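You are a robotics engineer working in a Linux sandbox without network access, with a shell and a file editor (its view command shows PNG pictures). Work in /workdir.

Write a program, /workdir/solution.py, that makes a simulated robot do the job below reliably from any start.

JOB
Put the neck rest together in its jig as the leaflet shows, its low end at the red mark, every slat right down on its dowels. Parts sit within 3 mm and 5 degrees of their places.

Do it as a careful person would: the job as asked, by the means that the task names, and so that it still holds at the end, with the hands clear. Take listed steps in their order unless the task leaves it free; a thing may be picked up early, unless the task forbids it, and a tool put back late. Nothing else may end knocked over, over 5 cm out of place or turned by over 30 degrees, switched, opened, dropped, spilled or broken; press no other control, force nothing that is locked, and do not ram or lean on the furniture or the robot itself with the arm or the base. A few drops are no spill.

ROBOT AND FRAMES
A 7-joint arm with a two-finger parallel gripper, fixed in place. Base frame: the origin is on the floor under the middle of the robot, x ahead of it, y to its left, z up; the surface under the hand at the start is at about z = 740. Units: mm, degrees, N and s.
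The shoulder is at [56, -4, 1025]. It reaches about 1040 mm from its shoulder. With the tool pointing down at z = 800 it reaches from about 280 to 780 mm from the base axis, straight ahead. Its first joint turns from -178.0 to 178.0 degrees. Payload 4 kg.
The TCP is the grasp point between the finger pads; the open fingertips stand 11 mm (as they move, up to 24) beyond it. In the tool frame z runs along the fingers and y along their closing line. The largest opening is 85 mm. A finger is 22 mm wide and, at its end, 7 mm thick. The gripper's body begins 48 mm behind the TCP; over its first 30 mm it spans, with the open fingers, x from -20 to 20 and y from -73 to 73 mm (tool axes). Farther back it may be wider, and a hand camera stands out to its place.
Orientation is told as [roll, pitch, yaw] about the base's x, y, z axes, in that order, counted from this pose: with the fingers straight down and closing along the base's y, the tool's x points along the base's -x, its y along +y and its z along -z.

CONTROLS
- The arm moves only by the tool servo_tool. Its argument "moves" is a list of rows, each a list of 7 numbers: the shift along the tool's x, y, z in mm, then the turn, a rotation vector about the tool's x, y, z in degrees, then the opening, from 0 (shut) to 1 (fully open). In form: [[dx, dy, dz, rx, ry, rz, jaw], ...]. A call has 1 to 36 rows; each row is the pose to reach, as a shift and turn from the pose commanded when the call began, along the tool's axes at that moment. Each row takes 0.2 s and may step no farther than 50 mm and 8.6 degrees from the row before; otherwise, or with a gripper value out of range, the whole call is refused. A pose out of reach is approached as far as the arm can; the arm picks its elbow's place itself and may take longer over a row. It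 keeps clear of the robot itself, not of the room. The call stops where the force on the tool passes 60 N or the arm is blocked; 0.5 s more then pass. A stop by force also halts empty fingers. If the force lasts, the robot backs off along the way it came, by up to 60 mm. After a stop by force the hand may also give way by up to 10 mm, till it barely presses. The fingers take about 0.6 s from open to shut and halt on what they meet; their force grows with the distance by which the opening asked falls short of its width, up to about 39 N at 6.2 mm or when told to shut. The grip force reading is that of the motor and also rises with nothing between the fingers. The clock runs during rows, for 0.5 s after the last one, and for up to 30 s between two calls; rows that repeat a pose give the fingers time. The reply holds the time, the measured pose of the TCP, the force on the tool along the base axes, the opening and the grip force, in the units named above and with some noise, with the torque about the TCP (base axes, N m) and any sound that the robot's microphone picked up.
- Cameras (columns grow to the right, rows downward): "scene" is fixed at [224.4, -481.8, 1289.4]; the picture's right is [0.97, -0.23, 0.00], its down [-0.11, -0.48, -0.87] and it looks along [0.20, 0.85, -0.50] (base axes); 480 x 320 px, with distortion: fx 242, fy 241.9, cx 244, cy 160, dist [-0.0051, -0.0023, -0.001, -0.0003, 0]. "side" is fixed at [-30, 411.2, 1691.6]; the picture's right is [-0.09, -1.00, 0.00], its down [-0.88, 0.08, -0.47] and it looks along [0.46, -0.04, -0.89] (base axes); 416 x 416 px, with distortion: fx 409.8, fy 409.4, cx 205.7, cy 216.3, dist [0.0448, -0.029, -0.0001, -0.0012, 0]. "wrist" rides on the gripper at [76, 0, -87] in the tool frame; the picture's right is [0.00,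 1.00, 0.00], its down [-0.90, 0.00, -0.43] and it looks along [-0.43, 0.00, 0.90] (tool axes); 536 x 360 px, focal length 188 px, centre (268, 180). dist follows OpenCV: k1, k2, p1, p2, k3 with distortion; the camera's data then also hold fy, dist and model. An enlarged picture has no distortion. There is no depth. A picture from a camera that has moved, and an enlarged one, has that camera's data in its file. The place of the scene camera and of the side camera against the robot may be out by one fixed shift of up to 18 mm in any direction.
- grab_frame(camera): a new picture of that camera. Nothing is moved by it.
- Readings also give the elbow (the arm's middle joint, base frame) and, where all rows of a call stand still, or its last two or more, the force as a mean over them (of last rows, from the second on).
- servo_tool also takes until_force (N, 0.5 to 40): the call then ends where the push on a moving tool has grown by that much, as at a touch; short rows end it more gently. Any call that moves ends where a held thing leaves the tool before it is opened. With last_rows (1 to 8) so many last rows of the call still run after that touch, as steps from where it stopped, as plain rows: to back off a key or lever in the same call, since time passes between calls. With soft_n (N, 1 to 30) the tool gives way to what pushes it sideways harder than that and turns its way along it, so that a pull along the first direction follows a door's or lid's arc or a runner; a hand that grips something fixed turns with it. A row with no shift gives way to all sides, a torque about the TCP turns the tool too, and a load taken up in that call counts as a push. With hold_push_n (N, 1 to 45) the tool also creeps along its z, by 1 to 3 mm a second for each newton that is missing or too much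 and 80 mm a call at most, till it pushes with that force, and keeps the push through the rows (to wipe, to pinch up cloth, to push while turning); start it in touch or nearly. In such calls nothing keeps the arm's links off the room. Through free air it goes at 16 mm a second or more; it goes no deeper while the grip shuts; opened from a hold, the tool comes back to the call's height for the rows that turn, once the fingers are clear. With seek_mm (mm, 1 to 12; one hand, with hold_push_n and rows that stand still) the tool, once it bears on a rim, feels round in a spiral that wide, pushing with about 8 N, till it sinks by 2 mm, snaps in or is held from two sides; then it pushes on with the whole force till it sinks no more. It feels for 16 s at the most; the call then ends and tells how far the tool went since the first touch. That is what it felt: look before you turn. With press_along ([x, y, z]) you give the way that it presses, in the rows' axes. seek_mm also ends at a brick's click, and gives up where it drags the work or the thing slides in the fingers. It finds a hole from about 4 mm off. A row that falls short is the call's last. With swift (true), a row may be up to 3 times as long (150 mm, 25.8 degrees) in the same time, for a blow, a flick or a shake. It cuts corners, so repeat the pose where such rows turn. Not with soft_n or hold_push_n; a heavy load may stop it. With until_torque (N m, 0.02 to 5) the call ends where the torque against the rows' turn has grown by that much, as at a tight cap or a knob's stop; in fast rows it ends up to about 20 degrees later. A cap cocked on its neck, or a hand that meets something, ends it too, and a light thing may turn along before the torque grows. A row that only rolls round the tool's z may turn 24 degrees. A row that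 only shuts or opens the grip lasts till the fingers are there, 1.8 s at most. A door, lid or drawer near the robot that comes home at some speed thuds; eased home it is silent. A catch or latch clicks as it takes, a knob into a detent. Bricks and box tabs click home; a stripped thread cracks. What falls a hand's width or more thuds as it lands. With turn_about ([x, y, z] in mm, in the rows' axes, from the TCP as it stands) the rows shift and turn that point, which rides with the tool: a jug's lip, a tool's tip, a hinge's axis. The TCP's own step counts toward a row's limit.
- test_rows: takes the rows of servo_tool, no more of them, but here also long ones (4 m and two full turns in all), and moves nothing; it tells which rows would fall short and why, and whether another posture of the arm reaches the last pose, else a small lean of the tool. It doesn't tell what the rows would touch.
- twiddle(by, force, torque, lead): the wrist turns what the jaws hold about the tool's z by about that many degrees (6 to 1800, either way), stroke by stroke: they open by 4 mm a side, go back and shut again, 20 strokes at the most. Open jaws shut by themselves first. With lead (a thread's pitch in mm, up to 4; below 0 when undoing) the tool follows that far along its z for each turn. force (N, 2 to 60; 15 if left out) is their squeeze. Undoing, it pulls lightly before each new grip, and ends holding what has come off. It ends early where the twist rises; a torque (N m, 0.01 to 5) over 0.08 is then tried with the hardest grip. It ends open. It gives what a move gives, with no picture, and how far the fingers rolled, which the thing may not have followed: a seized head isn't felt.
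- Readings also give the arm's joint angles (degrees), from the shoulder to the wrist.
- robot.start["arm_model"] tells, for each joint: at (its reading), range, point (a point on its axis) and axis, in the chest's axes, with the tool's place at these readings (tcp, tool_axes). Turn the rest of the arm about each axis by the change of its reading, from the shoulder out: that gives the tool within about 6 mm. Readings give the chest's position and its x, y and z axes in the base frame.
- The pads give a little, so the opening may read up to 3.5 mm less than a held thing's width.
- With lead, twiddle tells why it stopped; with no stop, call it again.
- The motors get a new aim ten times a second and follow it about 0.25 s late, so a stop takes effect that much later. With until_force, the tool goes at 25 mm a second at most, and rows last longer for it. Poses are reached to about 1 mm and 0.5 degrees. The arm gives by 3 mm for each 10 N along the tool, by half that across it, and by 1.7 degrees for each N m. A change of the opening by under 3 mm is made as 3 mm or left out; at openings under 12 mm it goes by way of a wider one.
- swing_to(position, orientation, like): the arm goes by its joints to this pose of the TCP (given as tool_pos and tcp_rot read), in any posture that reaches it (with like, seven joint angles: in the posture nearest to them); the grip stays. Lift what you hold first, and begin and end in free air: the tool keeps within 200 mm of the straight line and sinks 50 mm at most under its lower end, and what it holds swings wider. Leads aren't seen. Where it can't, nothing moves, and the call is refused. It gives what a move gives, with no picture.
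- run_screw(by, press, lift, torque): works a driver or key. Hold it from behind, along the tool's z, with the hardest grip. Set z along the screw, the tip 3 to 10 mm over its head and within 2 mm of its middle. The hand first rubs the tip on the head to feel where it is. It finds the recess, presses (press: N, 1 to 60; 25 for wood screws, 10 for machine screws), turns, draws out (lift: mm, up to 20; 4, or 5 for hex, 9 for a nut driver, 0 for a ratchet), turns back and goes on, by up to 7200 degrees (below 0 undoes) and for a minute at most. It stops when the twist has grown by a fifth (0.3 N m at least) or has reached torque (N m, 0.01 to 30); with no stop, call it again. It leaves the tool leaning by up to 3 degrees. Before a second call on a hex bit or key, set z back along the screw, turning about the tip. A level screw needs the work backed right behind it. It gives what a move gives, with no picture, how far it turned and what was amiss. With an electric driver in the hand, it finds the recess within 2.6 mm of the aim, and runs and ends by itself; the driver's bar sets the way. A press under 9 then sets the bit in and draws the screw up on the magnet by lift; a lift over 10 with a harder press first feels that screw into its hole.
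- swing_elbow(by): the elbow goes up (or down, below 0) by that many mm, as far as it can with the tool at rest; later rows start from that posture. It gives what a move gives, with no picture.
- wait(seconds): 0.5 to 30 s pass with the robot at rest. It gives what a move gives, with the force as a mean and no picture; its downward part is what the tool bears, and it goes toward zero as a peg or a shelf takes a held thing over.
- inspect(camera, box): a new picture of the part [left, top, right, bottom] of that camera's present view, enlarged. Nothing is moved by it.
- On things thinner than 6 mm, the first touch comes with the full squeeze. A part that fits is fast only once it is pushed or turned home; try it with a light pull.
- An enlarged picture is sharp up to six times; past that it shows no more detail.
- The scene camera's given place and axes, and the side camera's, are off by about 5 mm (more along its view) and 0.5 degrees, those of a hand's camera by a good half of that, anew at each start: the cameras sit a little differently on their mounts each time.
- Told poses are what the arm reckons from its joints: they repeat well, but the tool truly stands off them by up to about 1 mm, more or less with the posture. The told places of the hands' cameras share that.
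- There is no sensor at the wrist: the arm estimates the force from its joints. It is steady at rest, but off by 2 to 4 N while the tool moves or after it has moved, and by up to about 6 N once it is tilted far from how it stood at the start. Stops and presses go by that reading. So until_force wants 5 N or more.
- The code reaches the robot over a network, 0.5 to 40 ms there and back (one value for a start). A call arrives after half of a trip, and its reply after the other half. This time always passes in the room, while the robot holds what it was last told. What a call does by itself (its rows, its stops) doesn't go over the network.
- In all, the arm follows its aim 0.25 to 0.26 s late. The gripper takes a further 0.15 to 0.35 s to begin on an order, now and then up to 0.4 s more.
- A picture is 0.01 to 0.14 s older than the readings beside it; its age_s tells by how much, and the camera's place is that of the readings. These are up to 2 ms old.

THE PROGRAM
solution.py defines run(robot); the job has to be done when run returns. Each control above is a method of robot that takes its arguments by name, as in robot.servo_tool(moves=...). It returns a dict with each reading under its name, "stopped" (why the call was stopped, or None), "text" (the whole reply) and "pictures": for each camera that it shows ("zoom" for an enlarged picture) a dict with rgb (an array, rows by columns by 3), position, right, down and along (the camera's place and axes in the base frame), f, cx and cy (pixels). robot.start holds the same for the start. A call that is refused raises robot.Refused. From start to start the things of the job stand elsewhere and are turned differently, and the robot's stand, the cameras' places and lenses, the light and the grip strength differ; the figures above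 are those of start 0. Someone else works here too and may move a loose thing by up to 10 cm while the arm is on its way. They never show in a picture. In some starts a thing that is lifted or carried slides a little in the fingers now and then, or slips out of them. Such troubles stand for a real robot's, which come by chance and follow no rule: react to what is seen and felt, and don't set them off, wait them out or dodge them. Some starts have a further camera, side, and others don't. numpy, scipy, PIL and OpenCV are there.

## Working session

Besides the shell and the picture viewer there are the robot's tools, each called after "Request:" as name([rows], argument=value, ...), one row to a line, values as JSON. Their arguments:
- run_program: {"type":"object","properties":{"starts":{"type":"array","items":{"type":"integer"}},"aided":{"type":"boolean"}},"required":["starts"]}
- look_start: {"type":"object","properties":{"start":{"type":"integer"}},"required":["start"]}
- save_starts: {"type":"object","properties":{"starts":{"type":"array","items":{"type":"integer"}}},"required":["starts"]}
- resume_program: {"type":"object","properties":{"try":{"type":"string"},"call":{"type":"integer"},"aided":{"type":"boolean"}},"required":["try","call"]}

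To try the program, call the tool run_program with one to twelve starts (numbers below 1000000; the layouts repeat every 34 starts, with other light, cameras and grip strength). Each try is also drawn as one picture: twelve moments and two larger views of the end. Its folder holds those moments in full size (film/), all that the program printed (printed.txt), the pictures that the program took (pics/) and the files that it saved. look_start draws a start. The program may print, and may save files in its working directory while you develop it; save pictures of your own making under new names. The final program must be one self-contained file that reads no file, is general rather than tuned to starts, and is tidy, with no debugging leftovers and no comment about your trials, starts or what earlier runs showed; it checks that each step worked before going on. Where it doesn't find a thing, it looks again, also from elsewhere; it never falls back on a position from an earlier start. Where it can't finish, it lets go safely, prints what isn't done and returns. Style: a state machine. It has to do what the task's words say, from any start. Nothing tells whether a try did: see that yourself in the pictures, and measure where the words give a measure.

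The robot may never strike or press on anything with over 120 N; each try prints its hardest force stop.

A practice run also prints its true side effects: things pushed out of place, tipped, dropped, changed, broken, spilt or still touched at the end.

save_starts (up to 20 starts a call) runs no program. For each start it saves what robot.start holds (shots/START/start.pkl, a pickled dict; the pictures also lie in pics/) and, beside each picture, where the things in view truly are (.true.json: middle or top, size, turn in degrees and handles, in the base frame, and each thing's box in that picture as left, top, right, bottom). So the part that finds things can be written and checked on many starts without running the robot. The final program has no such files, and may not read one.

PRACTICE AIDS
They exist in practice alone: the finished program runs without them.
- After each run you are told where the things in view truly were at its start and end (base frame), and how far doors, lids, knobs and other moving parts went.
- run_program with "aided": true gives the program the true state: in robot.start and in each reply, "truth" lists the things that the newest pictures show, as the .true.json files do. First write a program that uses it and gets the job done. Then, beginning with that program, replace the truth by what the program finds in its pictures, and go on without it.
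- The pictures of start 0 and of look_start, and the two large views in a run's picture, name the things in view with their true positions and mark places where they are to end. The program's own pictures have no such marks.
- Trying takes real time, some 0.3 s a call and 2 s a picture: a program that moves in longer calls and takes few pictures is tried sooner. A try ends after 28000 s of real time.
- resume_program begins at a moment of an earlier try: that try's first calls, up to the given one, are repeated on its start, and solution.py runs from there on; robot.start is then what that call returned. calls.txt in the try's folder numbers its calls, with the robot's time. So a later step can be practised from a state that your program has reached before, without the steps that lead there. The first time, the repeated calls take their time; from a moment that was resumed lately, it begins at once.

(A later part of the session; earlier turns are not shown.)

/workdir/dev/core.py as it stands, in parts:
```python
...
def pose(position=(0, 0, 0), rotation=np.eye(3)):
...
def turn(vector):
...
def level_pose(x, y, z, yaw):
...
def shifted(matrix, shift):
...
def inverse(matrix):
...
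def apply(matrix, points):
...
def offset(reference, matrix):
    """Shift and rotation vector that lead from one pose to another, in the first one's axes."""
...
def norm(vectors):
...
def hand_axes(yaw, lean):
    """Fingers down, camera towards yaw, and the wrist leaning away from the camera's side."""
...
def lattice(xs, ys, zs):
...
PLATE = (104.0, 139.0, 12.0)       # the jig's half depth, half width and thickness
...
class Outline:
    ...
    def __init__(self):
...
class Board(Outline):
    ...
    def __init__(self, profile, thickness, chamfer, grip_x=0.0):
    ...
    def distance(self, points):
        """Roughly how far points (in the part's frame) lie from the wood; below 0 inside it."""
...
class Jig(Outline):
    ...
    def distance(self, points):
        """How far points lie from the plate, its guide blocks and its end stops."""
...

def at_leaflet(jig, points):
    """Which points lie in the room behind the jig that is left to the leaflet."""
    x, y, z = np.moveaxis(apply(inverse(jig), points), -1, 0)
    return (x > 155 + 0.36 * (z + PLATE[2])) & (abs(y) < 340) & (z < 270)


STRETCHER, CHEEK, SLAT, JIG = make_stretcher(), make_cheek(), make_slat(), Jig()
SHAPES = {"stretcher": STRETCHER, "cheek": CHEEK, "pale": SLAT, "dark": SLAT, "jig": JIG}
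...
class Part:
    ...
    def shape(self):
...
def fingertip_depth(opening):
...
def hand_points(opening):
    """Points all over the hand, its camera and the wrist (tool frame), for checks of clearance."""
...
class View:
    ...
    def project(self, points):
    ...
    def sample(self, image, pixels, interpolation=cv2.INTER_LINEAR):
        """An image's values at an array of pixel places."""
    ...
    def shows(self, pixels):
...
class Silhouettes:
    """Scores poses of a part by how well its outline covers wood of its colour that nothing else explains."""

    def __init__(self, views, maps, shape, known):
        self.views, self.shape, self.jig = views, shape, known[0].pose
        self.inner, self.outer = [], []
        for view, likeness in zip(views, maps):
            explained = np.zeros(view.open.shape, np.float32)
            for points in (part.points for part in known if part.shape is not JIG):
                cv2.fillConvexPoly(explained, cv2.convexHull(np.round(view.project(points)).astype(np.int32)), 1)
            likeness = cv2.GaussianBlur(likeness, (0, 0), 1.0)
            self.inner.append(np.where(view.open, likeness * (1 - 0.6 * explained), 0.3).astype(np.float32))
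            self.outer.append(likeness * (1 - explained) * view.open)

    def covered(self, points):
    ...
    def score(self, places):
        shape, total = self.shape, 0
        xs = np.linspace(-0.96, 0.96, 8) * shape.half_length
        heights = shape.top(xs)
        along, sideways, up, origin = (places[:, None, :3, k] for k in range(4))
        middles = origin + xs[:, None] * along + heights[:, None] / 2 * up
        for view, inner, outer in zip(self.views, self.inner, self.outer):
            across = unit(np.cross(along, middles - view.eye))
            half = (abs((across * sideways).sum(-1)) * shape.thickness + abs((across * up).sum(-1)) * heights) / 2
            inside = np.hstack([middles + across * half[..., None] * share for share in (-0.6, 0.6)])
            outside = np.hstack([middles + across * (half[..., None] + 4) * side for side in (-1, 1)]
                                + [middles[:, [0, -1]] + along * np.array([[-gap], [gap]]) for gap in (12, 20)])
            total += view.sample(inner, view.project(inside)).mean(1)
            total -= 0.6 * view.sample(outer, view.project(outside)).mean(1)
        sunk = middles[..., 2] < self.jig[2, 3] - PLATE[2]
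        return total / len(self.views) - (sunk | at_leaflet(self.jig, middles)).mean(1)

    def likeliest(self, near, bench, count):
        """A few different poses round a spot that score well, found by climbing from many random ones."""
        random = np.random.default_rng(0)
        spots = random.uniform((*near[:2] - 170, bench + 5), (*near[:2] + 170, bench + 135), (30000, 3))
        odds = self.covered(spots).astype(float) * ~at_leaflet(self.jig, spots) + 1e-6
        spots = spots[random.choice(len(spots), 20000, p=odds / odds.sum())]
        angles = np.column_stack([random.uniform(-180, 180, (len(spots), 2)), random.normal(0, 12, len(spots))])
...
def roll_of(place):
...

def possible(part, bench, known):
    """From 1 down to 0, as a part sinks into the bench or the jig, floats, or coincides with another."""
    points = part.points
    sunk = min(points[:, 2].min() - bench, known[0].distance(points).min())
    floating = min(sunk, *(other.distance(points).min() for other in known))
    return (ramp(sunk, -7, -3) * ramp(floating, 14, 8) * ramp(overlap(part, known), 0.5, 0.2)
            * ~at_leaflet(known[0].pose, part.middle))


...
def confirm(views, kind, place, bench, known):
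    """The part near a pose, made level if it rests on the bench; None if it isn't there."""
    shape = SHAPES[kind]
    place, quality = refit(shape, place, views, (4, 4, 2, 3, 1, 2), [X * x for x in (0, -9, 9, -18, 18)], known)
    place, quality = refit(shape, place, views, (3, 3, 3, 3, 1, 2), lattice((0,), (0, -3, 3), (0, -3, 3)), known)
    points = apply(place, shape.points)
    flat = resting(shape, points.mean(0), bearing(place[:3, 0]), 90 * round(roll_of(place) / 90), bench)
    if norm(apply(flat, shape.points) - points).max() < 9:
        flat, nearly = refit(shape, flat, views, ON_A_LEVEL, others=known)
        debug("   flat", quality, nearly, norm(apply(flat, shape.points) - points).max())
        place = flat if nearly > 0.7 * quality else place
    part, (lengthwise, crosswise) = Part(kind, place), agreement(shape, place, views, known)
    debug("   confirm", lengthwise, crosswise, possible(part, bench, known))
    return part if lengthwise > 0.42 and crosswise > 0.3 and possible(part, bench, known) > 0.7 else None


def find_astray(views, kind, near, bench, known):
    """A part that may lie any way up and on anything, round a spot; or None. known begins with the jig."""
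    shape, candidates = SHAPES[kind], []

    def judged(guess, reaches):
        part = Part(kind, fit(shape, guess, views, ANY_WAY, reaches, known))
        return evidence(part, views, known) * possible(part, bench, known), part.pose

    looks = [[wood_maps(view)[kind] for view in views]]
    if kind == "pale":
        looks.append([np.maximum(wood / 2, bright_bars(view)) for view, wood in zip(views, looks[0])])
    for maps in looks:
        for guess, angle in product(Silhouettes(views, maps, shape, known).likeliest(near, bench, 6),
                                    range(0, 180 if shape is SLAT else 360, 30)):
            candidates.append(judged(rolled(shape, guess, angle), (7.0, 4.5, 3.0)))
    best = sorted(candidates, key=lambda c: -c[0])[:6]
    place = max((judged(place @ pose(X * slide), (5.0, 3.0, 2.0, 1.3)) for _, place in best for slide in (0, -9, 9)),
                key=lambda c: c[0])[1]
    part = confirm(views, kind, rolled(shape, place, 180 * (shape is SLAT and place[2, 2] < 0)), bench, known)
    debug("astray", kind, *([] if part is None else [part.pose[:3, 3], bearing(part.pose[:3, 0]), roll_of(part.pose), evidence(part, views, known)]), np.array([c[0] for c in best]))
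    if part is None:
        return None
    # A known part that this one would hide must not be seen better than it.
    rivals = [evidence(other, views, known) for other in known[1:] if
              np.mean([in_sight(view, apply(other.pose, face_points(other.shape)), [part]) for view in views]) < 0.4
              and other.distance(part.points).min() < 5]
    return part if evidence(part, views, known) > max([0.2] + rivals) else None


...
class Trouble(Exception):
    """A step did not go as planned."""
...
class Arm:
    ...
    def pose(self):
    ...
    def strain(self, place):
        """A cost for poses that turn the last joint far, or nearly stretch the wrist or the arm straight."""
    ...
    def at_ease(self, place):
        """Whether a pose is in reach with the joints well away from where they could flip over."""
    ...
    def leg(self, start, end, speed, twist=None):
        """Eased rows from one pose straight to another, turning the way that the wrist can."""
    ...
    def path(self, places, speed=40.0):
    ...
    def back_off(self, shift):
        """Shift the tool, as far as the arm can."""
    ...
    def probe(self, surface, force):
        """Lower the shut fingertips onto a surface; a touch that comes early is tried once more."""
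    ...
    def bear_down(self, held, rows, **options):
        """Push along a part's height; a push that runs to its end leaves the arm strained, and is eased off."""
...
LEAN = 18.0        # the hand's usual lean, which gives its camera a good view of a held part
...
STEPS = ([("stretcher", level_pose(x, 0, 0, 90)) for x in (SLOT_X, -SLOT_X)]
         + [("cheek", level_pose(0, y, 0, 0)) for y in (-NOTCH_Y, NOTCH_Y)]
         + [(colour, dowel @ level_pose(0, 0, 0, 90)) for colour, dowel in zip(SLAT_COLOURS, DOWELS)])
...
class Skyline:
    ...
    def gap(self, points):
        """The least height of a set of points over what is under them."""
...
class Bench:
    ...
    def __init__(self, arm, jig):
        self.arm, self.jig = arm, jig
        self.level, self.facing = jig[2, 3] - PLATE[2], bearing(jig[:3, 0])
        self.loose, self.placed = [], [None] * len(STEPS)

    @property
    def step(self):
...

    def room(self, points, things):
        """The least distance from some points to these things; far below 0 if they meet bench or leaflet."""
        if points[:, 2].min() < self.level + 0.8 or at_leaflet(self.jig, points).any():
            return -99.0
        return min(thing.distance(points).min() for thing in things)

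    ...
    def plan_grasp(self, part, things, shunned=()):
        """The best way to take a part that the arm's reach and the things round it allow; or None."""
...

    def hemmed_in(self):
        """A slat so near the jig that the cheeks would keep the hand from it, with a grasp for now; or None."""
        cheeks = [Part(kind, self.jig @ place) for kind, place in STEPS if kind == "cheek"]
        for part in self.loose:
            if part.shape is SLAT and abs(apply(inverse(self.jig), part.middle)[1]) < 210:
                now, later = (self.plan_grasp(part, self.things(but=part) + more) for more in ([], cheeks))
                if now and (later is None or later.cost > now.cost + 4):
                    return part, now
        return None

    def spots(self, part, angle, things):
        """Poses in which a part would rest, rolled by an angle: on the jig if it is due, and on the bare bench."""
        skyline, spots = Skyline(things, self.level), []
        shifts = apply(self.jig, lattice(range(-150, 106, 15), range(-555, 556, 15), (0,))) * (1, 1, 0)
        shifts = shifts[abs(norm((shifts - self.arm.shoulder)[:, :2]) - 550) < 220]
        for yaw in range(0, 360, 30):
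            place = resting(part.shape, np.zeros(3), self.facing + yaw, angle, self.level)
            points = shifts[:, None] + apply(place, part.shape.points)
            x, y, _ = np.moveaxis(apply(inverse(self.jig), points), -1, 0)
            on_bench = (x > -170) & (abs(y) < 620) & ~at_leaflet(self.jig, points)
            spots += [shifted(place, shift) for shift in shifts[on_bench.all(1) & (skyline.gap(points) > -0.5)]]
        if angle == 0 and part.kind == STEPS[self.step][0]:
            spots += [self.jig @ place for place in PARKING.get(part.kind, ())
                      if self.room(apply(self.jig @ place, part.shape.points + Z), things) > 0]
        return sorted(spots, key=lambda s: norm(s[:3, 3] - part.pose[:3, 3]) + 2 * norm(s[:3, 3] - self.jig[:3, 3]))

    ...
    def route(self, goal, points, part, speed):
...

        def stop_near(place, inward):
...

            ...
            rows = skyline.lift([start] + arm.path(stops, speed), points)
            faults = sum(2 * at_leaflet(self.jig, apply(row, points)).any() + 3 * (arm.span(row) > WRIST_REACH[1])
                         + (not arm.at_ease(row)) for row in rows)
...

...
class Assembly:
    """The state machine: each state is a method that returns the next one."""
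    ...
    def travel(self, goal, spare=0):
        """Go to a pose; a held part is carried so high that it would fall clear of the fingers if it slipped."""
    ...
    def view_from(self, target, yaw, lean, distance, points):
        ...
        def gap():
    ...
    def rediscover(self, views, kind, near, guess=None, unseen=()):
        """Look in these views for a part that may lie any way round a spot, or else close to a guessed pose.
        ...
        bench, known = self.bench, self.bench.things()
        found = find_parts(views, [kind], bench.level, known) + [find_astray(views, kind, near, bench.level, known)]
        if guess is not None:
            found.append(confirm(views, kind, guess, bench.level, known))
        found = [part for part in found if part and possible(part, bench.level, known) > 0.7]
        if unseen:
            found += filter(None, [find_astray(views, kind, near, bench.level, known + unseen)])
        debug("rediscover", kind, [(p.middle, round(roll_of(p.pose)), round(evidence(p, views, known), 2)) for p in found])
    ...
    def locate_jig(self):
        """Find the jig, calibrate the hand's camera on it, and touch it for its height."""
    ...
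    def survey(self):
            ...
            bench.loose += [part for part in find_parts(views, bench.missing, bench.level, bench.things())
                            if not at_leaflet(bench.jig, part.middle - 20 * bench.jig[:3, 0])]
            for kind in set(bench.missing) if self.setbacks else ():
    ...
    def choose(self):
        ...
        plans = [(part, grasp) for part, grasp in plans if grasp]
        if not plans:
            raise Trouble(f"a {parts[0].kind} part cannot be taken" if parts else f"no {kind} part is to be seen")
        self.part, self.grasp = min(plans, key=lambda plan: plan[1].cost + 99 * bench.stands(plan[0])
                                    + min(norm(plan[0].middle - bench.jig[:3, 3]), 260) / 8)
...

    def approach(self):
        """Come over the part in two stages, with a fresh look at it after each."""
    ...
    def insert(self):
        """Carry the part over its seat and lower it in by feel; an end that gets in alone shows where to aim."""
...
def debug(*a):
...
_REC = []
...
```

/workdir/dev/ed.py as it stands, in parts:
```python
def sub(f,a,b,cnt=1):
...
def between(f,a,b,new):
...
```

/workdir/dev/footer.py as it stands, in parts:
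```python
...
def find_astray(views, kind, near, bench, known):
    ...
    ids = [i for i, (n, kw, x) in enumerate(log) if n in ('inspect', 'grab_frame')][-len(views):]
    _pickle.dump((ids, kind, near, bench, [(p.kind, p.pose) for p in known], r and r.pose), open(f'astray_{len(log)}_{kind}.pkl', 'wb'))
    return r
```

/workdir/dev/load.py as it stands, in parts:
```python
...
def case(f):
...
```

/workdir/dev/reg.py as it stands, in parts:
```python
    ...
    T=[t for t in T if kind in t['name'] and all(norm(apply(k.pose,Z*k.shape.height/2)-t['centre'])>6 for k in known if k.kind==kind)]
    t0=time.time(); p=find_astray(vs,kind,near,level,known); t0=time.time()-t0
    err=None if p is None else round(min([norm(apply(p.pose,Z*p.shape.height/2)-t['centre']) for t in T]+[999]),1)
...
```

View /workdir/view/a.png

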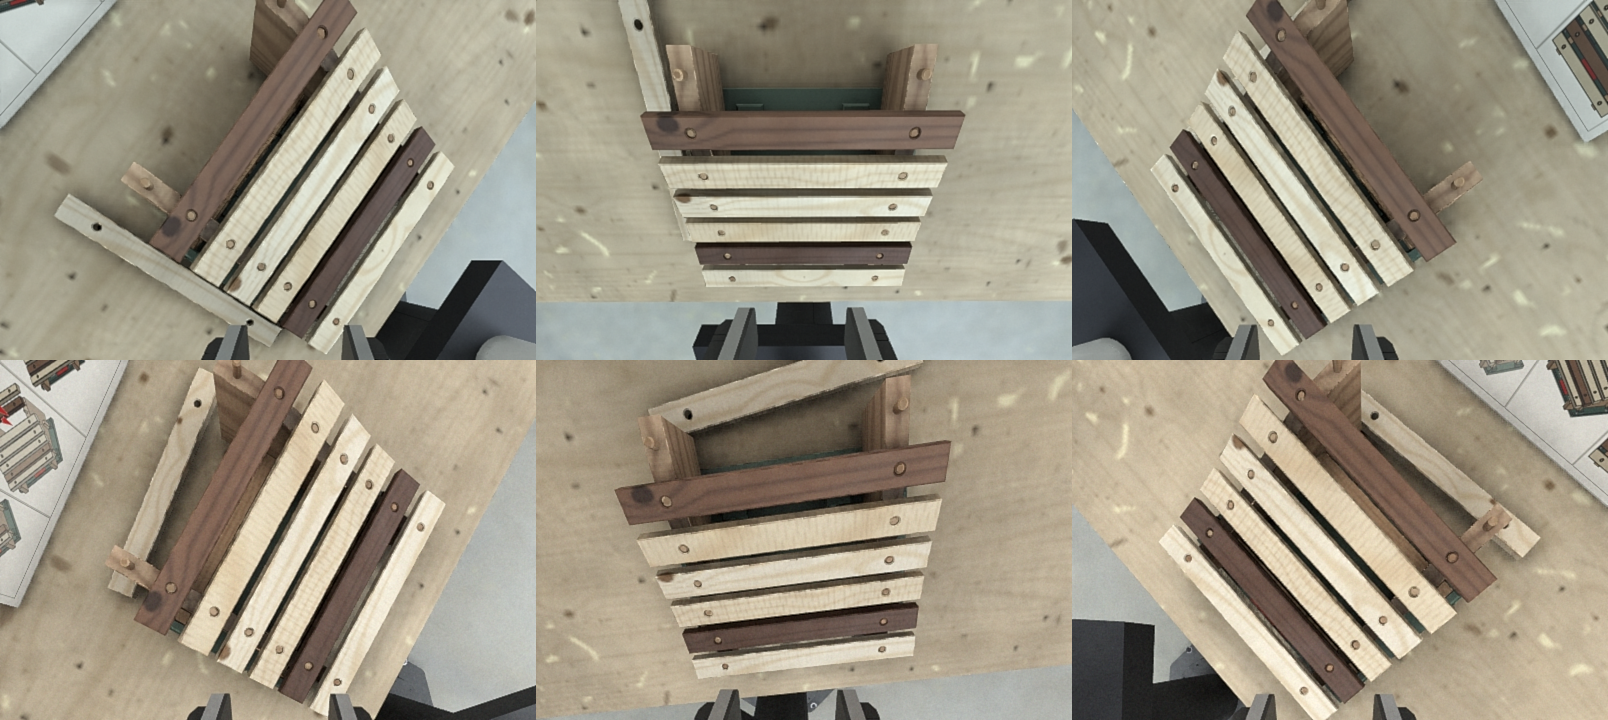

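```bash
cd /workdir; cp -r src src_bak_037; grep -n "at_leaflet" src/*.py; python3 - <<'E'
import sys; sys.path.insert(0,'dev')
from ed import *
between('b_geom.py','def at_leaflet(','STRETCHER, CHEEK, SLAT, JIG =','')
# --- finding
sub('d_find.py','''    def __init__(self, views, maps, shape, known):
        self.views, self.shape, self.jig = views, shape, known[0].pose
''','''    def __init__(self, views, maps, shape, bench, known):
        self.views, self.shape, self.bench = views, shape, bench
''')
sub('d_find.py','''        sunk = middles[..., 2] < self.jig[2, 3] - PLATE[2]
        return total / len(self.views) - (sunk | at_leaflet(self.jig, middles)).mean(1)

    def likeliest(self, near, bench, count):
        """A few different poses round a spot that score well, found by climbing from many random ones."""
        random = np.random.default_rng(0)
        spots = random.uniform((*near[:2] - 170, bench + 5), (*near[:2] + 170, bench + 135), (30000, 3))
        odds = self.covered(spots).astype(float) * ~at_leaflet(self.jig, spots) + 1e-6
''','''        sunk = middles[..., 2] < self.bench.level
        return total / len(self.views) - (sunk | self.bench.at_leaflet(middles)).mean(1)

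    def likeliest(self, near, count):
        """A few different poses round a spot that score well, found by climbing from many random ones."""
        random, level = np.random.default_rng(0), self.bench.level
        spots = random.uniform((*near[:2] - 170, level + 5), (*near[:2] + 170, level + 135), (30000, 3))
        odds = self.covered(spots).astype(float) * ~self.bench.at_leaflet(spots) + 1e-6
''')
sub('d_find.py','''    sunk = min(points[:, 2].min() - bench, known[0]''','''    sunk = min(points[:, 2].min() - bench.level, known[0]''')
sub('d_find.py','''            * ~at_leaflet(known[0].pose, part.middle))''','''            * ~bench.at_leaflet(part.middle))''')
sub('d_find.py','''90 * round(roll_of(place) / 90), bench)''','''90 * round(roll_of(place) / 90), bench.level)''')
sub('d_find.py','''Silhouettes(views, maps, shape, known).likeliest(near, bench, 6)''','''Silhouettes(views, maps, shape, bench, known).likeliest(near, 6)''')
open('/workdir/src/c_view.py','a').write('''

def find_leaflet(view, ground):
    """The pose of the leaflet's foot behind a pose on the bench, where warm wood gives way to paper; or None."""
    warmth = view.colour[..., 0] - view.colour[..., 2]
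    strips = np.array([lattice(side * np.arange(2, 20, 3), range(-80, 81, 8), (0,)) for side in (-1, 1)])

    def contrast(place):
        pixels = view.project(apply(place, strips))
        before, behind = np.median(view.sample(warmth, pixels).reshape(2, 6, -1), 2).mean(1)
        return (before - behind) * view.shows(pixels).mean()

    best = max((ground @ level_pose(x, 0, 0, yaw) for x in range(160, 330, 3) for yaw in range(-24, 25, 2)),
               key=contrast)
    debug("leaflet", offset(ground, best), contrast(best))
    return best if contrast(best) > 0.08 else None
''')
# --- plans
sub('f_plan.py','''        self.loose, self.placed = [], [None] * len(STEPS)
''','''        self.loose, self.placed = [], [None] * len(STEPS)
        self.leaflet = None    # the pose of its foot, once that has been needed and found
''')
sub('f_plan.py','''    def room(self, points, things):''','''    def at_leaflet(self, points):
        """Which points lie in the room that is left to the leaflet: all behind the jig, till it has been found."""
        foot = self.jig @ pose((180, 0, -PLATE[2])) if self.leaflet is None else self.leaflet
        x, y, z = np.moveaxis(apply(inverse(foot), points), -1, 0)
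        return (x > 0.36 * z - 25) & (abs(y) < 340) & (z < 282)

    def fit_to_rest(self, points):
        """Which points lie over the part of the bench where things may be put."""
        x, y, _ = np.moveaxis(apply(inverse(self.jig), points), -1, 0)
        return (x > -170) & (abs(y) < 620) & ~self.at_leaflet(points)

    def room(self, points, things):''')
sub('f_plan.py','or at_leaflet(self.jig, points).any():','or self.at_leaflet(points).any():')
sub('f_plan.py','''            x, y, _ = np.moveaxis(apply(inverse(self.jig), points), -1, 0)
            on_bench = (x > -170) & (abs(y) < 620) & ~at_leaflet(self.jig, points)
            spots += [shifted(place, shift) for shift in shifts[on_bench.all(1) & (skyline.gap(points) > -0.5)]]
''','''            free = self.fit_to_rest(points).all(1) & (skyline.gap(points) > -0.5)
            spots += [shifted(place, shift) for shift in shifts[free]]
''')
sub('f_plan.py','2 * at_leaflet(self.jig, apply(row, points)).any()','2 * self.at_leaflet(apply(row, points)).any()')
sub('f_plan.py','''    def hemmed_in(self):''','''    def plan_drag(self, part):
        """The shut hand's pose on top of a part, and a shift along the bench that gives the part more room; or None."""
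        things, points = self.things(but=part), part.points

        def room(points, shifts):
            return min(thing.distance(points + np.array(shifts)[:, None]).min() for thing in things)

        def gain(shift):
            return min(room(points, [shift + Z * rise for rise in (0, 35, 70, 105)]), 55) - norm(shift) / 20

        shifts = [turn(Z * (self.facing + way)) @ X * length for way in range(0, 360, 30) for length in (30, 60, 120)]
        shifts = [shift for shift in shifts if gain(shift) > gain(0 * X) + 5 and self.fit_to_rest(points + shift).all()
                  and room(points, np.linspace(0 * X, shift, 12)) > min(room(points, [0 * X]), 2) - 1.5]
        for shift in sorted(shifts, key=gain, reverse=True):
            hands = []
            for x, yaw, lean in product((0, -40, 40, -80, 80), range(0, 360, 30), (8, LEAN, 30)):
                column = apply(part.pose, (x, 0, part.shape.top(x) / 2)) + np.arange(60)[:, None] * Z
                tip = column[np.argmax(part.distance(column) > 0)] + Z * 11 * np.sin(np.radians(lean))
                tool = pose(tip, hand_axes(self.facing + yaw, lean)) @ pose(-Z * fingertip_depth(0))
                if self.arm.at_ease(tool) and self.arm.at_ease(shifted(tool, shift)):
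                    hands.append((abs(x) / 10 + abs(lean - LEAN) / 10 + self.arm.strain(tool), tool))
            for _, tool in sorted(hands, key=lambda hand: hand[0]):
                way = [*np.linspace(0 * X, shift, 5), 15 * Z, 40 * Z]
                if self.room(np.vstack([apply(tool, hand_points(0)) + step for step in way]), things) > 5:
                    return tool, shift
        return None

    def hemmed_in(self):''')
# --- job
sub('g_job.py','''[find_astray(views, kind, near, bench.level, known)]''','''[find_astray(views, kind, near, bench, known)]''')
sub('g_job.py','''confirm(views, kind, guess, bench.level, known)''','''confirm(views, kind, guess, bench, known)''')
sub('g_job.py','''possible(part, bench.level, known)''','''possible(part, bench, known)''')
sub('g_job.py','''near, bench.level, known + unseen)''','''near, bench, known + unseen)''')
sub('g_job.py','''if not at_leaflet(bench.jig, part.middle - 20 * bench.jig[:3, 0])]''','''if not bench.at_leaflet(part.middle - 20 * bench.jig[:3, 0])]''')
sub('g_job.py','''        if not plans:
            raise Trouble(f"a {parts[0].kind} part cannot be taken" if parts else f"no {kind} part is to be seen")
''','''        if not plans and bench.leaflet is None and self.failed != self.locate_leaflet:
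            return self.locate_leaflet
        if not parts:
            raise Trouble(f"no {kind} part is to be seen")
        if not plans:
            self.part = parts[self.setbacks % len(parts)]
            return self.drag
''')
sub('g_job.py','''    def approach(self):''','''    def locate_leaflet(self):
        """See how much room the leaflet really leaves behind the jig, for a part that has got there."""
        bench = self.bench
        ground = shifted(bench.jig, -PLATE[2] * Z)
        views = [self.view_from(apply(ground, (170, y, 0)), bench.facing, 15, 500,
                                apply(ground, lattice((0, 360), (y - 220, y + 220), (0,)))) for y in (0, 90)]
        bench.leaflet = find_leaflet(views[0], ground)
        if bench.leaflet is None:
            raise Trouble("the leaflet is not to be seen")
        for kind in set(bench.missing):
            self.rediscover(views, kind, apply(ground, 200 * X))
        return self.choose

    def drag(self):
        """Pull a part that the fingers cannot get round out into the open, with their tips pressed on its top."""
        arm, part = self.arm, self.part
        plan = self.bench.plan_drag(part) if part.points[:, 2].min() < self.bench.level + 4 else None
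        if plan is None:
            raise Trouble(f"a {part.kind} part cannot be taken")
        (tool, shift), arm.jaw = plan, 0
        top = pose(apply(tool, Z * fingertip_depth(0)))
        debug("drag", part.middle, tool[:3, 3], tool[:3, 2], shift)
        self.travel(shifted(tool, 30 * Z))
        arm.probe(top, 7)
        arm.bear_down(top, arm.leg(arm.pose, shifted(arm.pose, shift), 6.0))
        debug("dragged", offset(tool, arm.pose), arm.reading["contact_force"], arm.reading["stopped"])
        arm.back_off(40 * Z)
        part.pose, self.setbacks = shifted(part.pose, shift), self.setbacks + 1
        return self.search

    def approach(self):''')
E
sed -i 's/_pickle.dump((ids, kind, near, bench, /_pickle.dump((ids, kind, near, bench.level, /' dev/footer.py
sed -i 's/p=find_astray(vs,kind,near,level,known)/p=find_astray(vs,kind,near,b,known)/' dev/reg.py
cat > dev/leaf_main.py <<'E'


def _only_leaflet(self):
    self.locate_jig()
    try:
        self.locate_leaflet()
    except Trouble as t:
        debug("TROUBLE", t)
    for n, kw, r in _REC[0].log[::-1]:
        ts = [t for t in r.get("truth", []) if "leaflet" in t["name"]]
        if ts:
            t = ts[0]
            true = level_pose(*t["centre"][:2], self.bench.level, t["yaw"] + 90) @ pose(-96.5 * X)
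            if self.bench.leaflet is not None:
                debug("LEAF error", offset(true, self.bench.leaflet)[[0, 5]])
            break
Assembly.run = _only_leaflet
Assembly.rediscover = lambda *a: None
E
./mk.sh dev/leaf_main.py; python3 -m pyflakes solution.py; cat > dev/t39.py <<'E'
from load import *
import core,time
core.debug=lambda *a:None
for s in (7,24):
    f=sorted(glob.glob(f'/workdir/runs/037_start{s}/astray*pale.pkl'),key=lambda f:int(f.split('_')[-2]))[-1]
    vs,kind,near,level,known,res,b,T=case(f)
    t=[t for t in T if 'pale' in t['name'] and t['centre'][2]<760][0]
    p=Part('pale',level_pose(*t['centre'][:2],level,t['yaw'])); b.loose=[p]
    print(f,b.step,apply(inverse(b.jig),p.middle))
    for front in (None,260,195):
        b.leaflet=front and b.jig@pose((front,0,-12))
        t0=time.time(); g=b.plan_grasp(p,b.things(but=p)); t1=time.time(); d=b.plan_drag(p)
        print('  ',front,g and (g.hand[:3,3],g.cost,g.direct),round(t1-t0,1),d and (apply(inverse(b.jig),d[0][:3,3]),d[0][:3,2]@b.jig[:3,:3],d[1]@b.jig[:3,:3]),round(time.time()-t1,1))
E
python3 dev/t39.py
```

```text
src/b_geom.py:257:def at_leaflet(jig, points):
src/d_find.py:148:        return total / len(self.views) - (sunk | at_leaflet(self.jig, middles)).mean(1)
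src/d_find.py:154:        odds = self.covered(spots).astype(float) * ~at_leaflet(self.jig, spots) + 1e-6
src/d_find.py:209:            * ~at_leaflet(known[0].pose, part.middle))
src/f_plan.py:142:        if points[:, 2].min() < self.level + 0.8 or at_leaflet(self.jig, points).any():
src/f_plan.py:233:            on_bench = (x > -170) & (abs(y) < 620) & ~at_leaflet(self.jig, points)
src/f_plan.py:274:            faults = sum(2 * at_leaflet(self.jig, apply(row, points)).any() + 3 * (arm.span(row) > WRIST_REACH[1])
src/g_job.py:243:                            if not at_leaflet(bench.jig, part.middle - 20 * bench.jig[:3, 0])]
/workdir/runs/037_start7/astray_445_pale.pkl 8 [ 60.33 162.95  -4.5 ]
   None None 1.8 (array([ 60.33, 170.46,  30.01]), array([-0.  , -0.31, -0.95]), array([-60.  , 103.92,   0.  ])) 0.4
   260 (array([-115.92,   -0.  ,   27.05]), np.float64(31.845121640371033), False) 1.9 (array([ 60.33, 170.46,  30.01]), array([-0.  , -0.31, -0.95]), array([30.  , 51.96,  0.  ])) 0.4
   195 None 1.7 (array([ 60.33, 170.46,  30.01]), array([-0.  , -0.31, -0.95]), array([-60.  , 103.92,   0.  ])) 0.3
/workdir/runs/037_start24/astray_382_pale.pkl 10 [165.68 -10.33  -4.5 ]
   None None 0.4 None 0.2
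   260 (array([ 7.26, -0.  , 27.75]), np.float64(3.129265294329626), True) 0.1 (array([162.3 , -10.33,  29.1 ]), array([ 0.14, -0.  , -0.99]), array([30.  , 51.96,  0.  ])) 0.4
   195 None 0.3 None 0.2
python3.13: No module named pyflakes
```

Request:
run_program(starts=[18,22,20,16,33,9,3,7,12,30,26,1], aided=true)

```text
start 18: the program ran to its end; ended at 47 s after 25 calls; force stops 0; side effects: none; picture: runs/038_start18/film.png
truly, at the start (base frame, mm): notched stretcher middle [437.0, 27.0, 754.0], turned 9.0 degrees; notched stretcher middle [449.0, 92.0, 754.0], turned 0.0 degrees; dowelled cheek middle [520.0, 255.0, 793.0], turned -89.0 degrees; dowelled cheek middle [505.0, 310.0, 793.0], turned -89.0 degrees; pale drilled slat middle [490.0, -328.0, 747.0], turned 7.0 degrees; dark drilled slat middle [466.0, -527.0, 747.0], turned 4.0 degrees; pale drilled slat middle [474.0, -402.0, 747.0], turned -1.0 degrees; pale drilled slat middle [488.0, -462.0, 747.0], turned -3.0 degrees; pale drilled slat middle [441.0, 139.0, 747.0], turned -2.0 degrees; dark drilled slat middle [463.0, 207.0, 747.0], turned -1.0 degrees; pale drilled slat middle [492.0, -582.0, 747.0], turned 0.0 degrees; leaflet middle [782.0, -52.0, 873.0], turned -108.0 degrees
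truly, at the end (base frame, mm): notched stretcher middle [437.0, 27.0, 754.0], turned 9.0 degrees; notched stretcher middle [449.0, 92.0, 754.0], turned 0.0 degrees; dowelled cheek middle [520.0, 255.0, 793.0], turned -89.0 degrees; dowelled cheek middle [505.0, 310.0, 793.0], turned -89.0 degrees; pale drilled slat middle [490.0, -328.0, 747.0], turned 7.0 degrees; dark drilled slat middle [466.0, -527.0, 747.0], turned 4.0 degrees; pale drilled slat middle [474.0, -402.0, 747.0], turned -1.0 degrees; pale drilled slat middle [488.0, -462.0, 747.0], turned -3.0 degrees; pale drilled slat middle [441.0, 139.0, 747.0], turned -2.0 degrees; dark drilled slat middle [463.0, 207.0, 747.0], turned -1.0 degrees; pale drilled slat middle [492.0, -582.0, 747.0], turned 0.0 degrees; leaflet middle [782.0, -52.0, 873.0], turned -108.0 degrees

start 22: the program ran to its end; ended at 47 s after 25 calls; force stops 0; side effects: none; picture: runs/038_start22/film.png
truly, at the start (base frame, mm): notched stretcher middle [249.0, 424.0, 754.0], turned 54.0 degrees; notched stretcher middle [241.0, 494.0, 754.0], turned 45.0 degrees; dowelled cheek middle [122.0, 616.0, 793.0], turned -48.0 degrees; dowelled cheek middle [100.0, 669.0, 793.0], turned -47.0 degrees; pale drilled slat middle [530.0, 194.0, 747.0], turned 48.0 degrees; dark drilled slat middle [657.0, 53.0, 747.0], turned 47.0 degrees; pale drilled slat middle [586.0, 150.0, 747.0], turned 45.0 degrees; pale drilled slat middle [627.0, 114.0, 747.0], turned 43.0 degrees; pale drilled slat middle [187.0, 511.0, 747.0], turned 40.0 degrees; dark drilled slat middle [162.0, 573.0, 747.0], turned 45.0 degrees; pale drilled slat middle [707.0, -11.0, 747.0], turned 35.0 degrees
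truly, at the end (base frame, mm): notched stretcher middle [249.0, 424.0, 754.0], turned 54.0 degrees; notched stretcher middle [241.0, 494.0, 754.0], turned 45.0 degrees; dowelled cheek middle [122.0, 616.0, 793.0], turned -48.0 degrees; dowelled cheek middle [100.0, 669.0, 793.0], turned -47.0 degrees; pale drilled slat middle [530.0, 194.0, 747.0], turned 48.0 degrees; dark drilled slat middle [657.0, 53.0, 747.0], turned 47.0 degrees; pale drilled slat middle [586.0, 150.0, 747.0], turned 45.0 degrees; pale drilled slat middle [627.0, 114.0, 747.0], turned 43.0 degrees; pale drilled slat middle [187.0, 511.0, 747.0], turned 40.0 degrees; dark drilled slat middle [162.0, 573.0, 747.0], turned 45.0 degrees; pale drilled slat middle [707.0, -11.0, 747.0], turned 35.0 degrees; leaflet middle [621.0, 570.0, 873.0], turned -27.0 degrees

start 20: the program ran to its end; ended at 45 s after 25 calls; force stops 0; side effects: none; picture: runs/038_start20/film.png
truly, at the start (base frame, mm): notched stretcher middle [239.0, 487.0, 754.0], turned 42.0 degrees; notched stretcher middle [199.0, 521.0, 754.0], turned 47.0 degrees; dowelled cheek middle [86.0, 642.0, 793.0], turned -45.0 degrees; dowelled cheek middle [9.0, 662.0, 793.0], turned -47.0 degrees; pale drilled slat middle [517.0, 243.0, 747.0], turned 50.0 degrees; dark drilled slat middle [654.0, 112.0, 747.0], turned 54.0 degrees; pale drilled slat middle [573.0, 208.0, 747.0], turned 47.0 degrees; pale drilled slat middle [585.0, 150.0, 747.0], turned 45.0 degrees; pale drilled slat middle [150.0, 557.0, 747.0], turned 48.0 degrees; dark drilled slat middle [122.0, 610.0, 747.0], turned 46.0 degrees; pale drilled slat middle [719.0, 66.0, 747.0], turned 42.0 degrees; leaflet middle [568.0, 578.0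, 873.0], turned -50.0 degrees
truly, at the end (base frame, mm): notched stretcher middle [239.0, 487.0, 754.0], turned 42.0 degrees; notched stretcher middle [199.0, 521.0, 754.0], turned 47.0 degrees; dowelled cheek middle [86.0, 642.0, 793.0], turned -45.0 degrees; dowelled cheek middle [9.0, 662.0, 793.0], turned -47.0 degrees; pale drilled slat middle [517.0, 243.0, 747.0], turned 50.0 degrees; dark drilled slat middle [654.0, 112.0, 747.0], turned 54.0 degrees; pale drilled slat middle [573.0, 208.0, 747.0], turned 47.0 degrees; pale drilled slat middle [585.0, 150.0, 747.0], turned 45.0 degrees; pale drilled slat middle [150.0, 557.0, 747.0], turned 48.0 degrees; dark drilled slat middle [122.0, 610.0, 747.0], turned 46.0 degrees; pale drilled slat middle [719.0, 66.0, 747.0], turned 42.0 degrees; leaflet middle [568.0, 578.0, 873.0], turned -50.0 degrees

start 16: the program ran to its end; ended at 47 s after 25 calls; force stops 0; side effects: none; picture: runs/038_start16/film.png
truly, at the start (base frame, mm): notched stretcher middle [244.0, 515.0, 754.0], turned -142.0 degrees; notched stretcher middle [15.0, 773.0, 754.0], turned 28.0 degrees; dowelled cheek middle [115.0, 670.0, 793.0], turned -42.0 degrees; dowelled cheek middle [35.0, 681.0, 793.0], turned -46.0 degrees; pale drilled slat middle [472.0, 215.0, 747.0], turned 36.0 degrees; dark drilled slat middle [649.0, 112.0, 747.0], turned 43.0 degrees; pale drilled slat middle [560.0, 201.0, 747.0], turned 44.0 degrees; pale drilled slat middle [568.0, 125.0, 747.0], turned 47.0 degrees; pale drilled slat middle [161.0, 512.0, 747.0], turned 46.0 degrees; dark drilled slat middle [209.0, 655.0, 747.0], turned 49.0 degrees; pale drilled slat middle [646.0, 29.0, 747.0], turned 44.0 degrees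; leaflet middle [628.0, 522.0, 873.0], turned -47.0 degrees
truly, at the end (base frame, mm): notched stretcher middle [244.0, 515.0, 754.0], turned -142.0 degrees; notched stretcher middle [15.0, 773.0, 754.0], turned 28.0 degrees; dowelled cheek middle [115.0, 670.0, 793.0], turned -42.0 degrees; dowelled cheek middle [35.0, 681.0, 793.0], turned -46.0 degrees; pale drilled slat middle [472.0, 215.0, 747.0], turned 36.0 degrees; dark drilled slat middle [649.0, 112.0, 747.0], turned 43.0 degrees; pale drilled slat middle [560.0, 201.0, 747.0], turned 44.0 degrees; pale drilled slat middle [568.0, 125.0, 747.0], turned 47.0 degrees; pale drilled slat middle [161.0, 512.0, 747.0], turned 46.0 degrees; dark drilled slat middle [209.0, 655.0, 747.0], turned 49.0 degrees; pale drilled slat middle [646.0, 29.0, 747.0], turned 44.0 degrees; leaflet middle [628.0, 522.0, 873.0], turned -47.0 degrees

start 33: the program ran to its end; ended at 49 s after 25 calls; force stops 0; side effects: none; picture: runs/038_start33/film.png
truly, at the start (base frame, mm): notched stretcher middle [447.0, 79.0, 754.0], turned 8.0 degrees; notched stretcher middle [470.0, 129.0, 754.0], turned 0.0 degrees; dowelled cheek middle [465.0, 288.0, 793.0], turned -92.0 degrees; dowelled cheek middle [542.0, 386.0, 793.0], turned -106.0 degrees; pale drilled slat middle [462.0, -281.0, 747.0], turned -3.0 degrees; dark drilled slat middle [500.0, -470.0, 747.0], turned -3.0 degrees; pale drilled slat middle [475.0, -349.0, 747.0], turned 4.0 degrees; pale drilled slat middle [454.0, -405.0, 747.0], turned -1.0 degrees; pale drilled slat middle [601.0, 178.0, 747.0], turned 3.0 degrees; dark drilled slat middle [470.0, 241.0, 747.0], turned 0.0 degrees; pale drilled slat middle [471.0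, -554.0, 747.0], turned 8.0 degrees
truly, at the end (base frame, mm): notched stretcher middle [447.0, 79.0, 754.0], turned 8.0 degrees; notched stretcher middle [470.0, 129.0, 754.0], turned 0.0 degrees; dowelled cheek middle [465.0, 288.0, 793.0], turned -92.0 degrees; dowelled cheek middle [542.0, 386.0, 793.0], turned -106.0 degrees; pale drilled slat middle [462.0, -281.0, 747.0], turned -3.0 degrees; dark drilled slat middle [500.0, -470.0, 747.0], turned -3.0 degrees; pale drilled slat middle [475.0, -349.0, 747.0], turned 4.0 degrees; pale drilled slat middle [454.0, -405.0, 747.0], turned -1.0 degrees; pale drilled slat middle [601.0, 178.0, 747.0], turned 3.0 degrees; dark drilled slat middle [470.0, 241.0, 747.0], turned 0.0 degrees; pale drilled slat middle [471.0, -554.0, 747.0], turned 8.0 degrees

start 9: the program ran to its end; ended at 46 s after 25 calls; force stops 0; side effects: none; picture: runs/038_start9/film.png
truly, at the start (base frame, mm): notched stretcher middle [253.0, 519.0, 754.0], turned 43.0 degrees; notched stretcher middle [213.0, 541.0, 754.0], turned 42.0 degrees; dowelled cheek middle [122.0, 685.0, 793.0], turned -44.0 degrees; dowelled cheek middle [167.0, 787.0, 793.0], turned -44.0 degrees; pale drilled slat middle [552.0, 298.0, 747.0], turned 45.0 degrees; dark drilled slat middle [707.0, 199.0, 747.0], turned 45.0 degrees; pale drilled slat middle [582.0, 226.0, 747.0], turned 47.0 degrees; pale drilled slat middle [626.0, 198.0, 747.0], turned 46.0 degrees; pale drilled slat middle [194.0, 608.0, 747.0], turned 46.0 degrees; dark drilled slat middle [146.0, 638.0, 747.0], turned 45.0 degrees; pale drilled slat middle [723.0, 85.0, 747.0], turned 32.0 degrees
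truly, at the end (base frame, mm): notched stretcher middle [253.0, 519.0, 754.0], turned 43.0 degrees; notched stretcher middle [213.0, 541.0, 754.0], turned 42.0 degrees; dowelled cheek middle [122.0, 685.0, 793.0], turned -44.0 degrees; dowelled cheek middle [167.0, 787.0, 793.0], turned -44.0 degrees; pale drilled slat middle [552.0, 298.0, 747.0], turned 45.0 degrees; dark drilled slat middle [707.0, 199.0, 747.0], turned 45.0 degrees; pale drilled slat middle [582.0, 226.0, 747.0], turned 47.0 degrees; pale drilled slat middle [626.0, 198.0, 747.0], turned 46.0 degrees; pale drilled slat middle [194.0, 608.0, 747.0], turned 46.0 degrees; dark drilled slat middle [146.0, 638.0, 747.0], turned 45.0 degrees; pale drilled slat middle [723.0, 85.0, 747.0], turned 32.0 degrees

start 3: the program ran to its end; ended at 47 s after 25 calls; force stops 0; side effects: none; picture: runs/038_start3/film.png
truly, at the start (base frame, mm): notched stretcher middle [355.0, 459.0, 754.0], turned 41.0 degrees; notched stretcher middle [289.0, 469.0, 754.0], turned -136.0 degrees; dowelled cheek middle [179.0, 590.0, 793.0], turned -46.0 degrees; dowelled cheek middle [192.0, 734.0, 793.0], turned -51.0 degrees; pale drilled slat middle [615.0, 207.0, 747.0], turned -133.0 degrees; dark drilled slat middle [758.0, 67.0, 747.0], turned -130.0 degrees; pale drilled slat middle [640.0, 157.0, 747.0], turned 45.0 degrees; pale drilled slat middle [748.0, 185.0, 747.0], turned 41.0 degrees; pale drilled slat middle [260.0, 528.0, 747.0], turned 47.0 degrees; dark drilled slat middle [233.0, 574.0, 747.0], turned 45.0 degrees; pale drilled slat middle [835.0, 25.0, 747.0], turned 46.0 degrees
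truly, at the end (base frame, mm): notched stretcher middle [355.0, 459.0, 754.0], turned 41.0 degrees; notched stretcher middle [289.0, 469.0, 754.0], turned -136.0 degrees; dowelled cheek middle [179.0, 590.0, 793.0], turned -46.0 degrees; dowelled cheek middle [192.0, 734.0, 793.0], turned -51.0 degrees; pale drilled slat middle [615.0, 207.0, 747.0], turned -133.0 degrees; dark drilled slat middle [758.0, 67.0, 747.0], turned -130.0 degrees; pale drilled slat middle [640.0, 157.0, 747.0], turned 45.0 degrees; pale drilled slat middle [748.0, 185.0, 747.0], turned 41.0 degrees; pale drilled slat middle [260.0, 528.0, 747.0], turned 47.0 degrees; dark drilled slat middle [233.0, 574.0, 747.0], turned 45.0 degrees; pale drilled slat middle [835.0, 25.0, 747.0], turned 46.0 degrees; leaflet middle [668.0, 590.0, 873.0], turned -28.0 degrees

start 7: the program ran to its end; ended at 49 s after 26 calls; force stops 0; side effects: none; picture: runs/038_start7/film.png
truly, at the start (base frame, mm): notched stretcher middle [469.0, 178.0, 754.0], turned -6.0 degrees; notched stretcher middle [457.0, 223.0, 754.0], turned 0.0 degrees; dowelled cheek middle [466.0, 402.0, 793.0], turned -87.0 degrees; dowelled cheek middle [457.0, 468.0, 793.0], turned -86.0 degrees; pale drilled slat middle [452.0, -199.0, 747.0], turned -2.0 degrees; dark drilled slat middle [455.0, -363.0, 747.0], turned -1.0 degrees; pale drilled slat middle [456.0, -262.0, 747.0], turned 1.0 degrees; pale drilled slat middle [470.0, -308.0, 747.0], turned 0.0 degrees; pale drilled slat middle [437.0, 269.0, 747.0], turned -1.0 degrees; dark drilled slat middle [446.0, 344.0, 747.0], turned 3.0 degrees; pale drilled slat middle [503.0, -462.0, 747.0], turned -19.0 degrees
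truly, at the end (base frame, mm): notched stretcher middle [469.0, 178.0, 754.0], turned -6.0 degrees; notched stretcher middle [457.0, 223.0, 754.0], turned 0.0 degrees; dowelled cheek middle [466.0, 402.0, 793.0], turned -87.0 degrees; dowelled cheek middle [457.0, 468.0, 793.0], turned -86.0 degrees; pale drilled slat middle [452.0, -199.0, 747.0], turned -2.0 degrees; dark drilled slat middle [455.0, -363.0, 747.0], turned -1.0 degrees; pale drilled slat middle [456.0, -262.0, 747.0], turned 1.0 degrees; pale drilled slat middle [470.0, -308.0, 747.0], turned 0.0 degrees; pale drilled slat middle [437.0, 269.0, 747.0], turned -1.0 degrees; dark drilled slat middle [446.0, 344.0, 747.0], turned 3.0 degrees; pale drilled slat middle [503.0, -462.0, 747.0], turned -19.0 degrees; leaflet middle [852.0, 62.0, 873.0], turned -94.0 degrees

start 12: the program ran to its end; ended at 48 s after 26 calls; force stops 0; side effects: none; picture: runs/038_start12/film.png
truly, at the start (base frame, mm): notched stretcher middle [344.0, 459.0, 754.0], turned 38.0 degrees; notched stretcher middle [290.0, 486.0, 754.0], turned 45.0 degrees; dowelled cheek middle [220.0, 635.0, 793.0], turned -43.0 degrees; dowelled cheek middle [132.0, 676.0, 793.0], turned -61.0 degrees; pale drilled slat middle [549.0, 146.0, 747.0], turned 46.0 degrees; dark drilled slat middle [729.0, 66.0, 747.0], turned 46.0 degrees; pale drilled slat middle [614.0, 121.0, 747.0], turned 45.0 degrees; pale drilled slat middle [676.0, 98.0, 747.0], turned 46.0 degrees; pale drilled slat middle [218.0, 487.0, 747.0], turned 44.0 degrees; dark drilled slat middle [179.0, 530.0, 747.0], turned 45.0 degrees; pale drilled slat middle [747.0, -49.0, 747.0], turned 37.0 degrees
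truly, at the end (base frame, mm): notched stretcher middle [344.0, 459.0, 754.0], turned 38.0 degrees; notched stretcher middle [290.0, 486.0, 754.0], turned 45.0 degrees; dowelled cheek middle [220.0, 635.0, 793.0], turned -43.0 degrees; dowelled cheek middle [132.0, 676.0, 793.0], turned -61.0 degrees; pale drilled slat middle [549.0, 146.0, 747.0], turned 46.0 degrees; dark drilled slat middle [729.0, 66.0, 747.0], turned 46.0 degrees; pale drilled slat middle [614.0, 121.0, 747.0], turned 45.0 degrees; pale drilled slat middle [676.0, 98.0, 747.0], turned 46.0 degrees; pale drilled slat middle [218.0, 487.0, 747.0], turned 44.0 degrees; dark drilled slat middle [179.0, 530.0, 747.0], turned 45.0 degrees; pale drilled slat middle [747.0, -49.0, 747.0], turned 37.0 degrees

start 30: the program ran to its end; ended at 45 s after 25 calls; force stops 0; side effects: none; picture: runs/038_start30/film.png
truly, at the start (base frame, mm): notched stretcher middle [296.0, 542.0, 754.0], turned 53.0 degrees; notched stretcher middle [31.0, 695.0, 754.0], turned -130.0 degrees; dowelled cheek middle [181.0, 665.0, 793.0], turned -43.0 degrees; dowelled cheek middle [80.0, 636.0, 793.0], turned -47.0 degrees; pale drilled slat middle [582.0, 250.0, 747.0], turned 45.0 degrees; dark drilled slat middle [699.0, 92.0, 747.0], turned -144.0 degrees; pale drilled slat middle [629.0, 189.0, 747.0], turned 46.0 degrees; pale drilled slat middle [621.0, 115.0, 747.0], turned 45.0 degrees; pale drilled slat middle [187.0, 519.0, 747.0], turned 46.0 degrees; dark drilled slat middle [134.0, 553.0, 747.0], turned 45.0 degrees; pale drilled slat middle [746.0, 7.0, 747.0], turned 47.0 degrees
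truly, at the end (base frame, mm): notched stretcher middle [296.0, 542.0, 754.0], turned 53.0 degrees; notched stretcher middle [31.0, 695.0, 754.0], turned -130.0 degrees; dowelled cheek middle [181.0, 665.0, 793.0], turned -43.0 degrees; dowelled cheek middle [80.0, 636.0, 793.0], turned -47.0 degrees; pale drilled slat middle [582.0, 250.0, 747.0], turned 45.0 degrees; dark drilled slat middle [699.0, 92.0, 747.0], turned -144.0 degrees; pale drilled slat middle [629.0, 189.0, 747.0], turned 46.0 degrees; pale drilled slat middle [621.0, 115.0, 747.0], turned 45.0 degrees; pale drilled slat middle [187.0, 519.0, 747.0], turned 46.0 degrees; dark drilled slat middle [134.0, 553.0, 747.0], turned 45.0 degrees; pale drilled slat middle [746.0, 7.0, 747.0], turned 47.0 degrees; leaflet middle [567.0, 659.0, 873.0], turned -55.0 degrees

start 26: the program ran to its end; ended at 47 s after 26 calls; force stops 0; side effects: none; picture: runs/038_start26/film.png
truly, at the start (base frame, mm): notched stretcher middle [352.0, 374.0, 754.0], turned 45.0 degrees; notched stretcher middle [349.0, 466.0, 754.0], turned 51.0 degrees; dowelled cheek middle [236.0, 583.0, 793.0], turned -45.0 degrees; dowelled cheek middle [180.0, 630.0, 793.0], turned -46.0 degrees; pale drilled slat middle [642.0, 182.0, 747.0], turned 47.0 degrees; dark drilled slat middle [842.0, 66.0, 747.0], turned 42.0 degrees; pale drilled slat middle [726.0, 171.0, 747.0], turned 46.0 degrees; pale drilled slat middle [740.0, 93.0, 747.0], turned 45.0 degrees; pale drilled slat middle [282.0, 475.0, 747.0], turned 46.0 degrees; dark drilled slat middle [251.0, 524.0, 747.0], turned 46.0 degrees; pale drilled slat middle [819.0, -47.0, 747.0], turned 43.0 degrees
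truly, at the end (base frame, mm): notched stretcher middle [352.0, 374.0, 754.0], turned 45.0 degrees; notched stretcher middle [349.0, 466.0, 754.0], turned 51.0 degrees; dowelled cheek middle [236.0, 583.0, 793.0], turned -45.0 degrees; dowelled cheek middle [180.0, 630.0, 793.0], turned -46.0 degrees; pale drilled slat middle [642.0, 182.0, 747.0], turned 47.0 degrees; dark drilled slat middle [842.0, 66.0, 747.0], turned 42.0 degrees; pale drilled slat middle [726.0, 171.0, 747.0], turned 46.0 degrees; pale drilled slat middle [740.0, 93.0, 747.0], turned 45.0 degrees; pale drilled slat middle [282.0, 475.0, 747.0], turned 46.0 degrees; dark drilled slat middle [251.0, 524.0, 747.0], turned 46.0 degrees; pale drilled slat middle [819.0, -47.0, 747.0], turned 43.0 degrees; leaflet middle [671.0, 593.0, 873.0], turned -30.0 degrees

start 1: the program ran to its end; ended at 47 s after 25 calls; force stops 0; side effects: none; picture: runs/038_start1/film.png
truly, at the start (base frame, mm): notched stretcher middle [475.0, 372.0, 754.0], turned 1.0 degrees; notched stretcher middle [552.0, 406.0, 754.0], turned 0.0 degrees; dowelled cheek middle [493.0, 592.0, 793.0], turned -94.0 degrees; dowelled cheek middle [597.0, 666.0, 793.0], turned -92.0 degrees; pale drilled slat middle [516.0, 18.0, 747.0], turned -4.0 degrees; dark drilled slat middle [520.0, -167.0, 747.0], turned 0.0 degrees; pale drilled slat middle [553.0, -45.0, 747.0], turned 2.0 degrees; pale drilled slat middle [480.0, -105.0, 747.0], turned 2.0 degrees; pale drilled slat middle [509.0, 486.0, 747.0], turned 0.0 degrees; dark drilled slat middle [520.0, 541.0, 747.0], turned 0.0 degrees; pale drilled slat middle [650.0, -272.0, 747.0], turned 21.0 degrees
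truly, at the end (base frame, mm): notched stretcher middle [475.0, 372.0, 754.0], turned 1.0 degrees; notched stretcher middle [552.0, 406.0, 754.0], turned 0.0 degrees; dowelled cheek middle [493.0, 592.0, 793.0], turned -94.0 degrees; dowelled cheek middle [597.0, 666.0, 793.0], turned -92.0 degrees; pale drilled slat middle [516.0, 18.0, 747.0], turned -4.0 degrees; dark drilled slat middle [520.0, -167.0, 747.0], turned 0.0 degrees; pale drilled slat middle [553.0, -45.0, 747.0], turned 2.0 degrees; pale drilled slat middle [480.0, -105.0, 747.0], turned 2.0 degrees; pale drilled slat middle [509.0, 486.0, 747.0], turned 0.0 degrees; dark drilled slat middle [520.0, 541.0, 747.0], turned 0.0 degrees; pale drilled slat middle [650.0, -272.0, 747.0], turned 21.0 degrees; leaflet middle [873.0, 242.0, 873.0], turned -98.0 degrees
```

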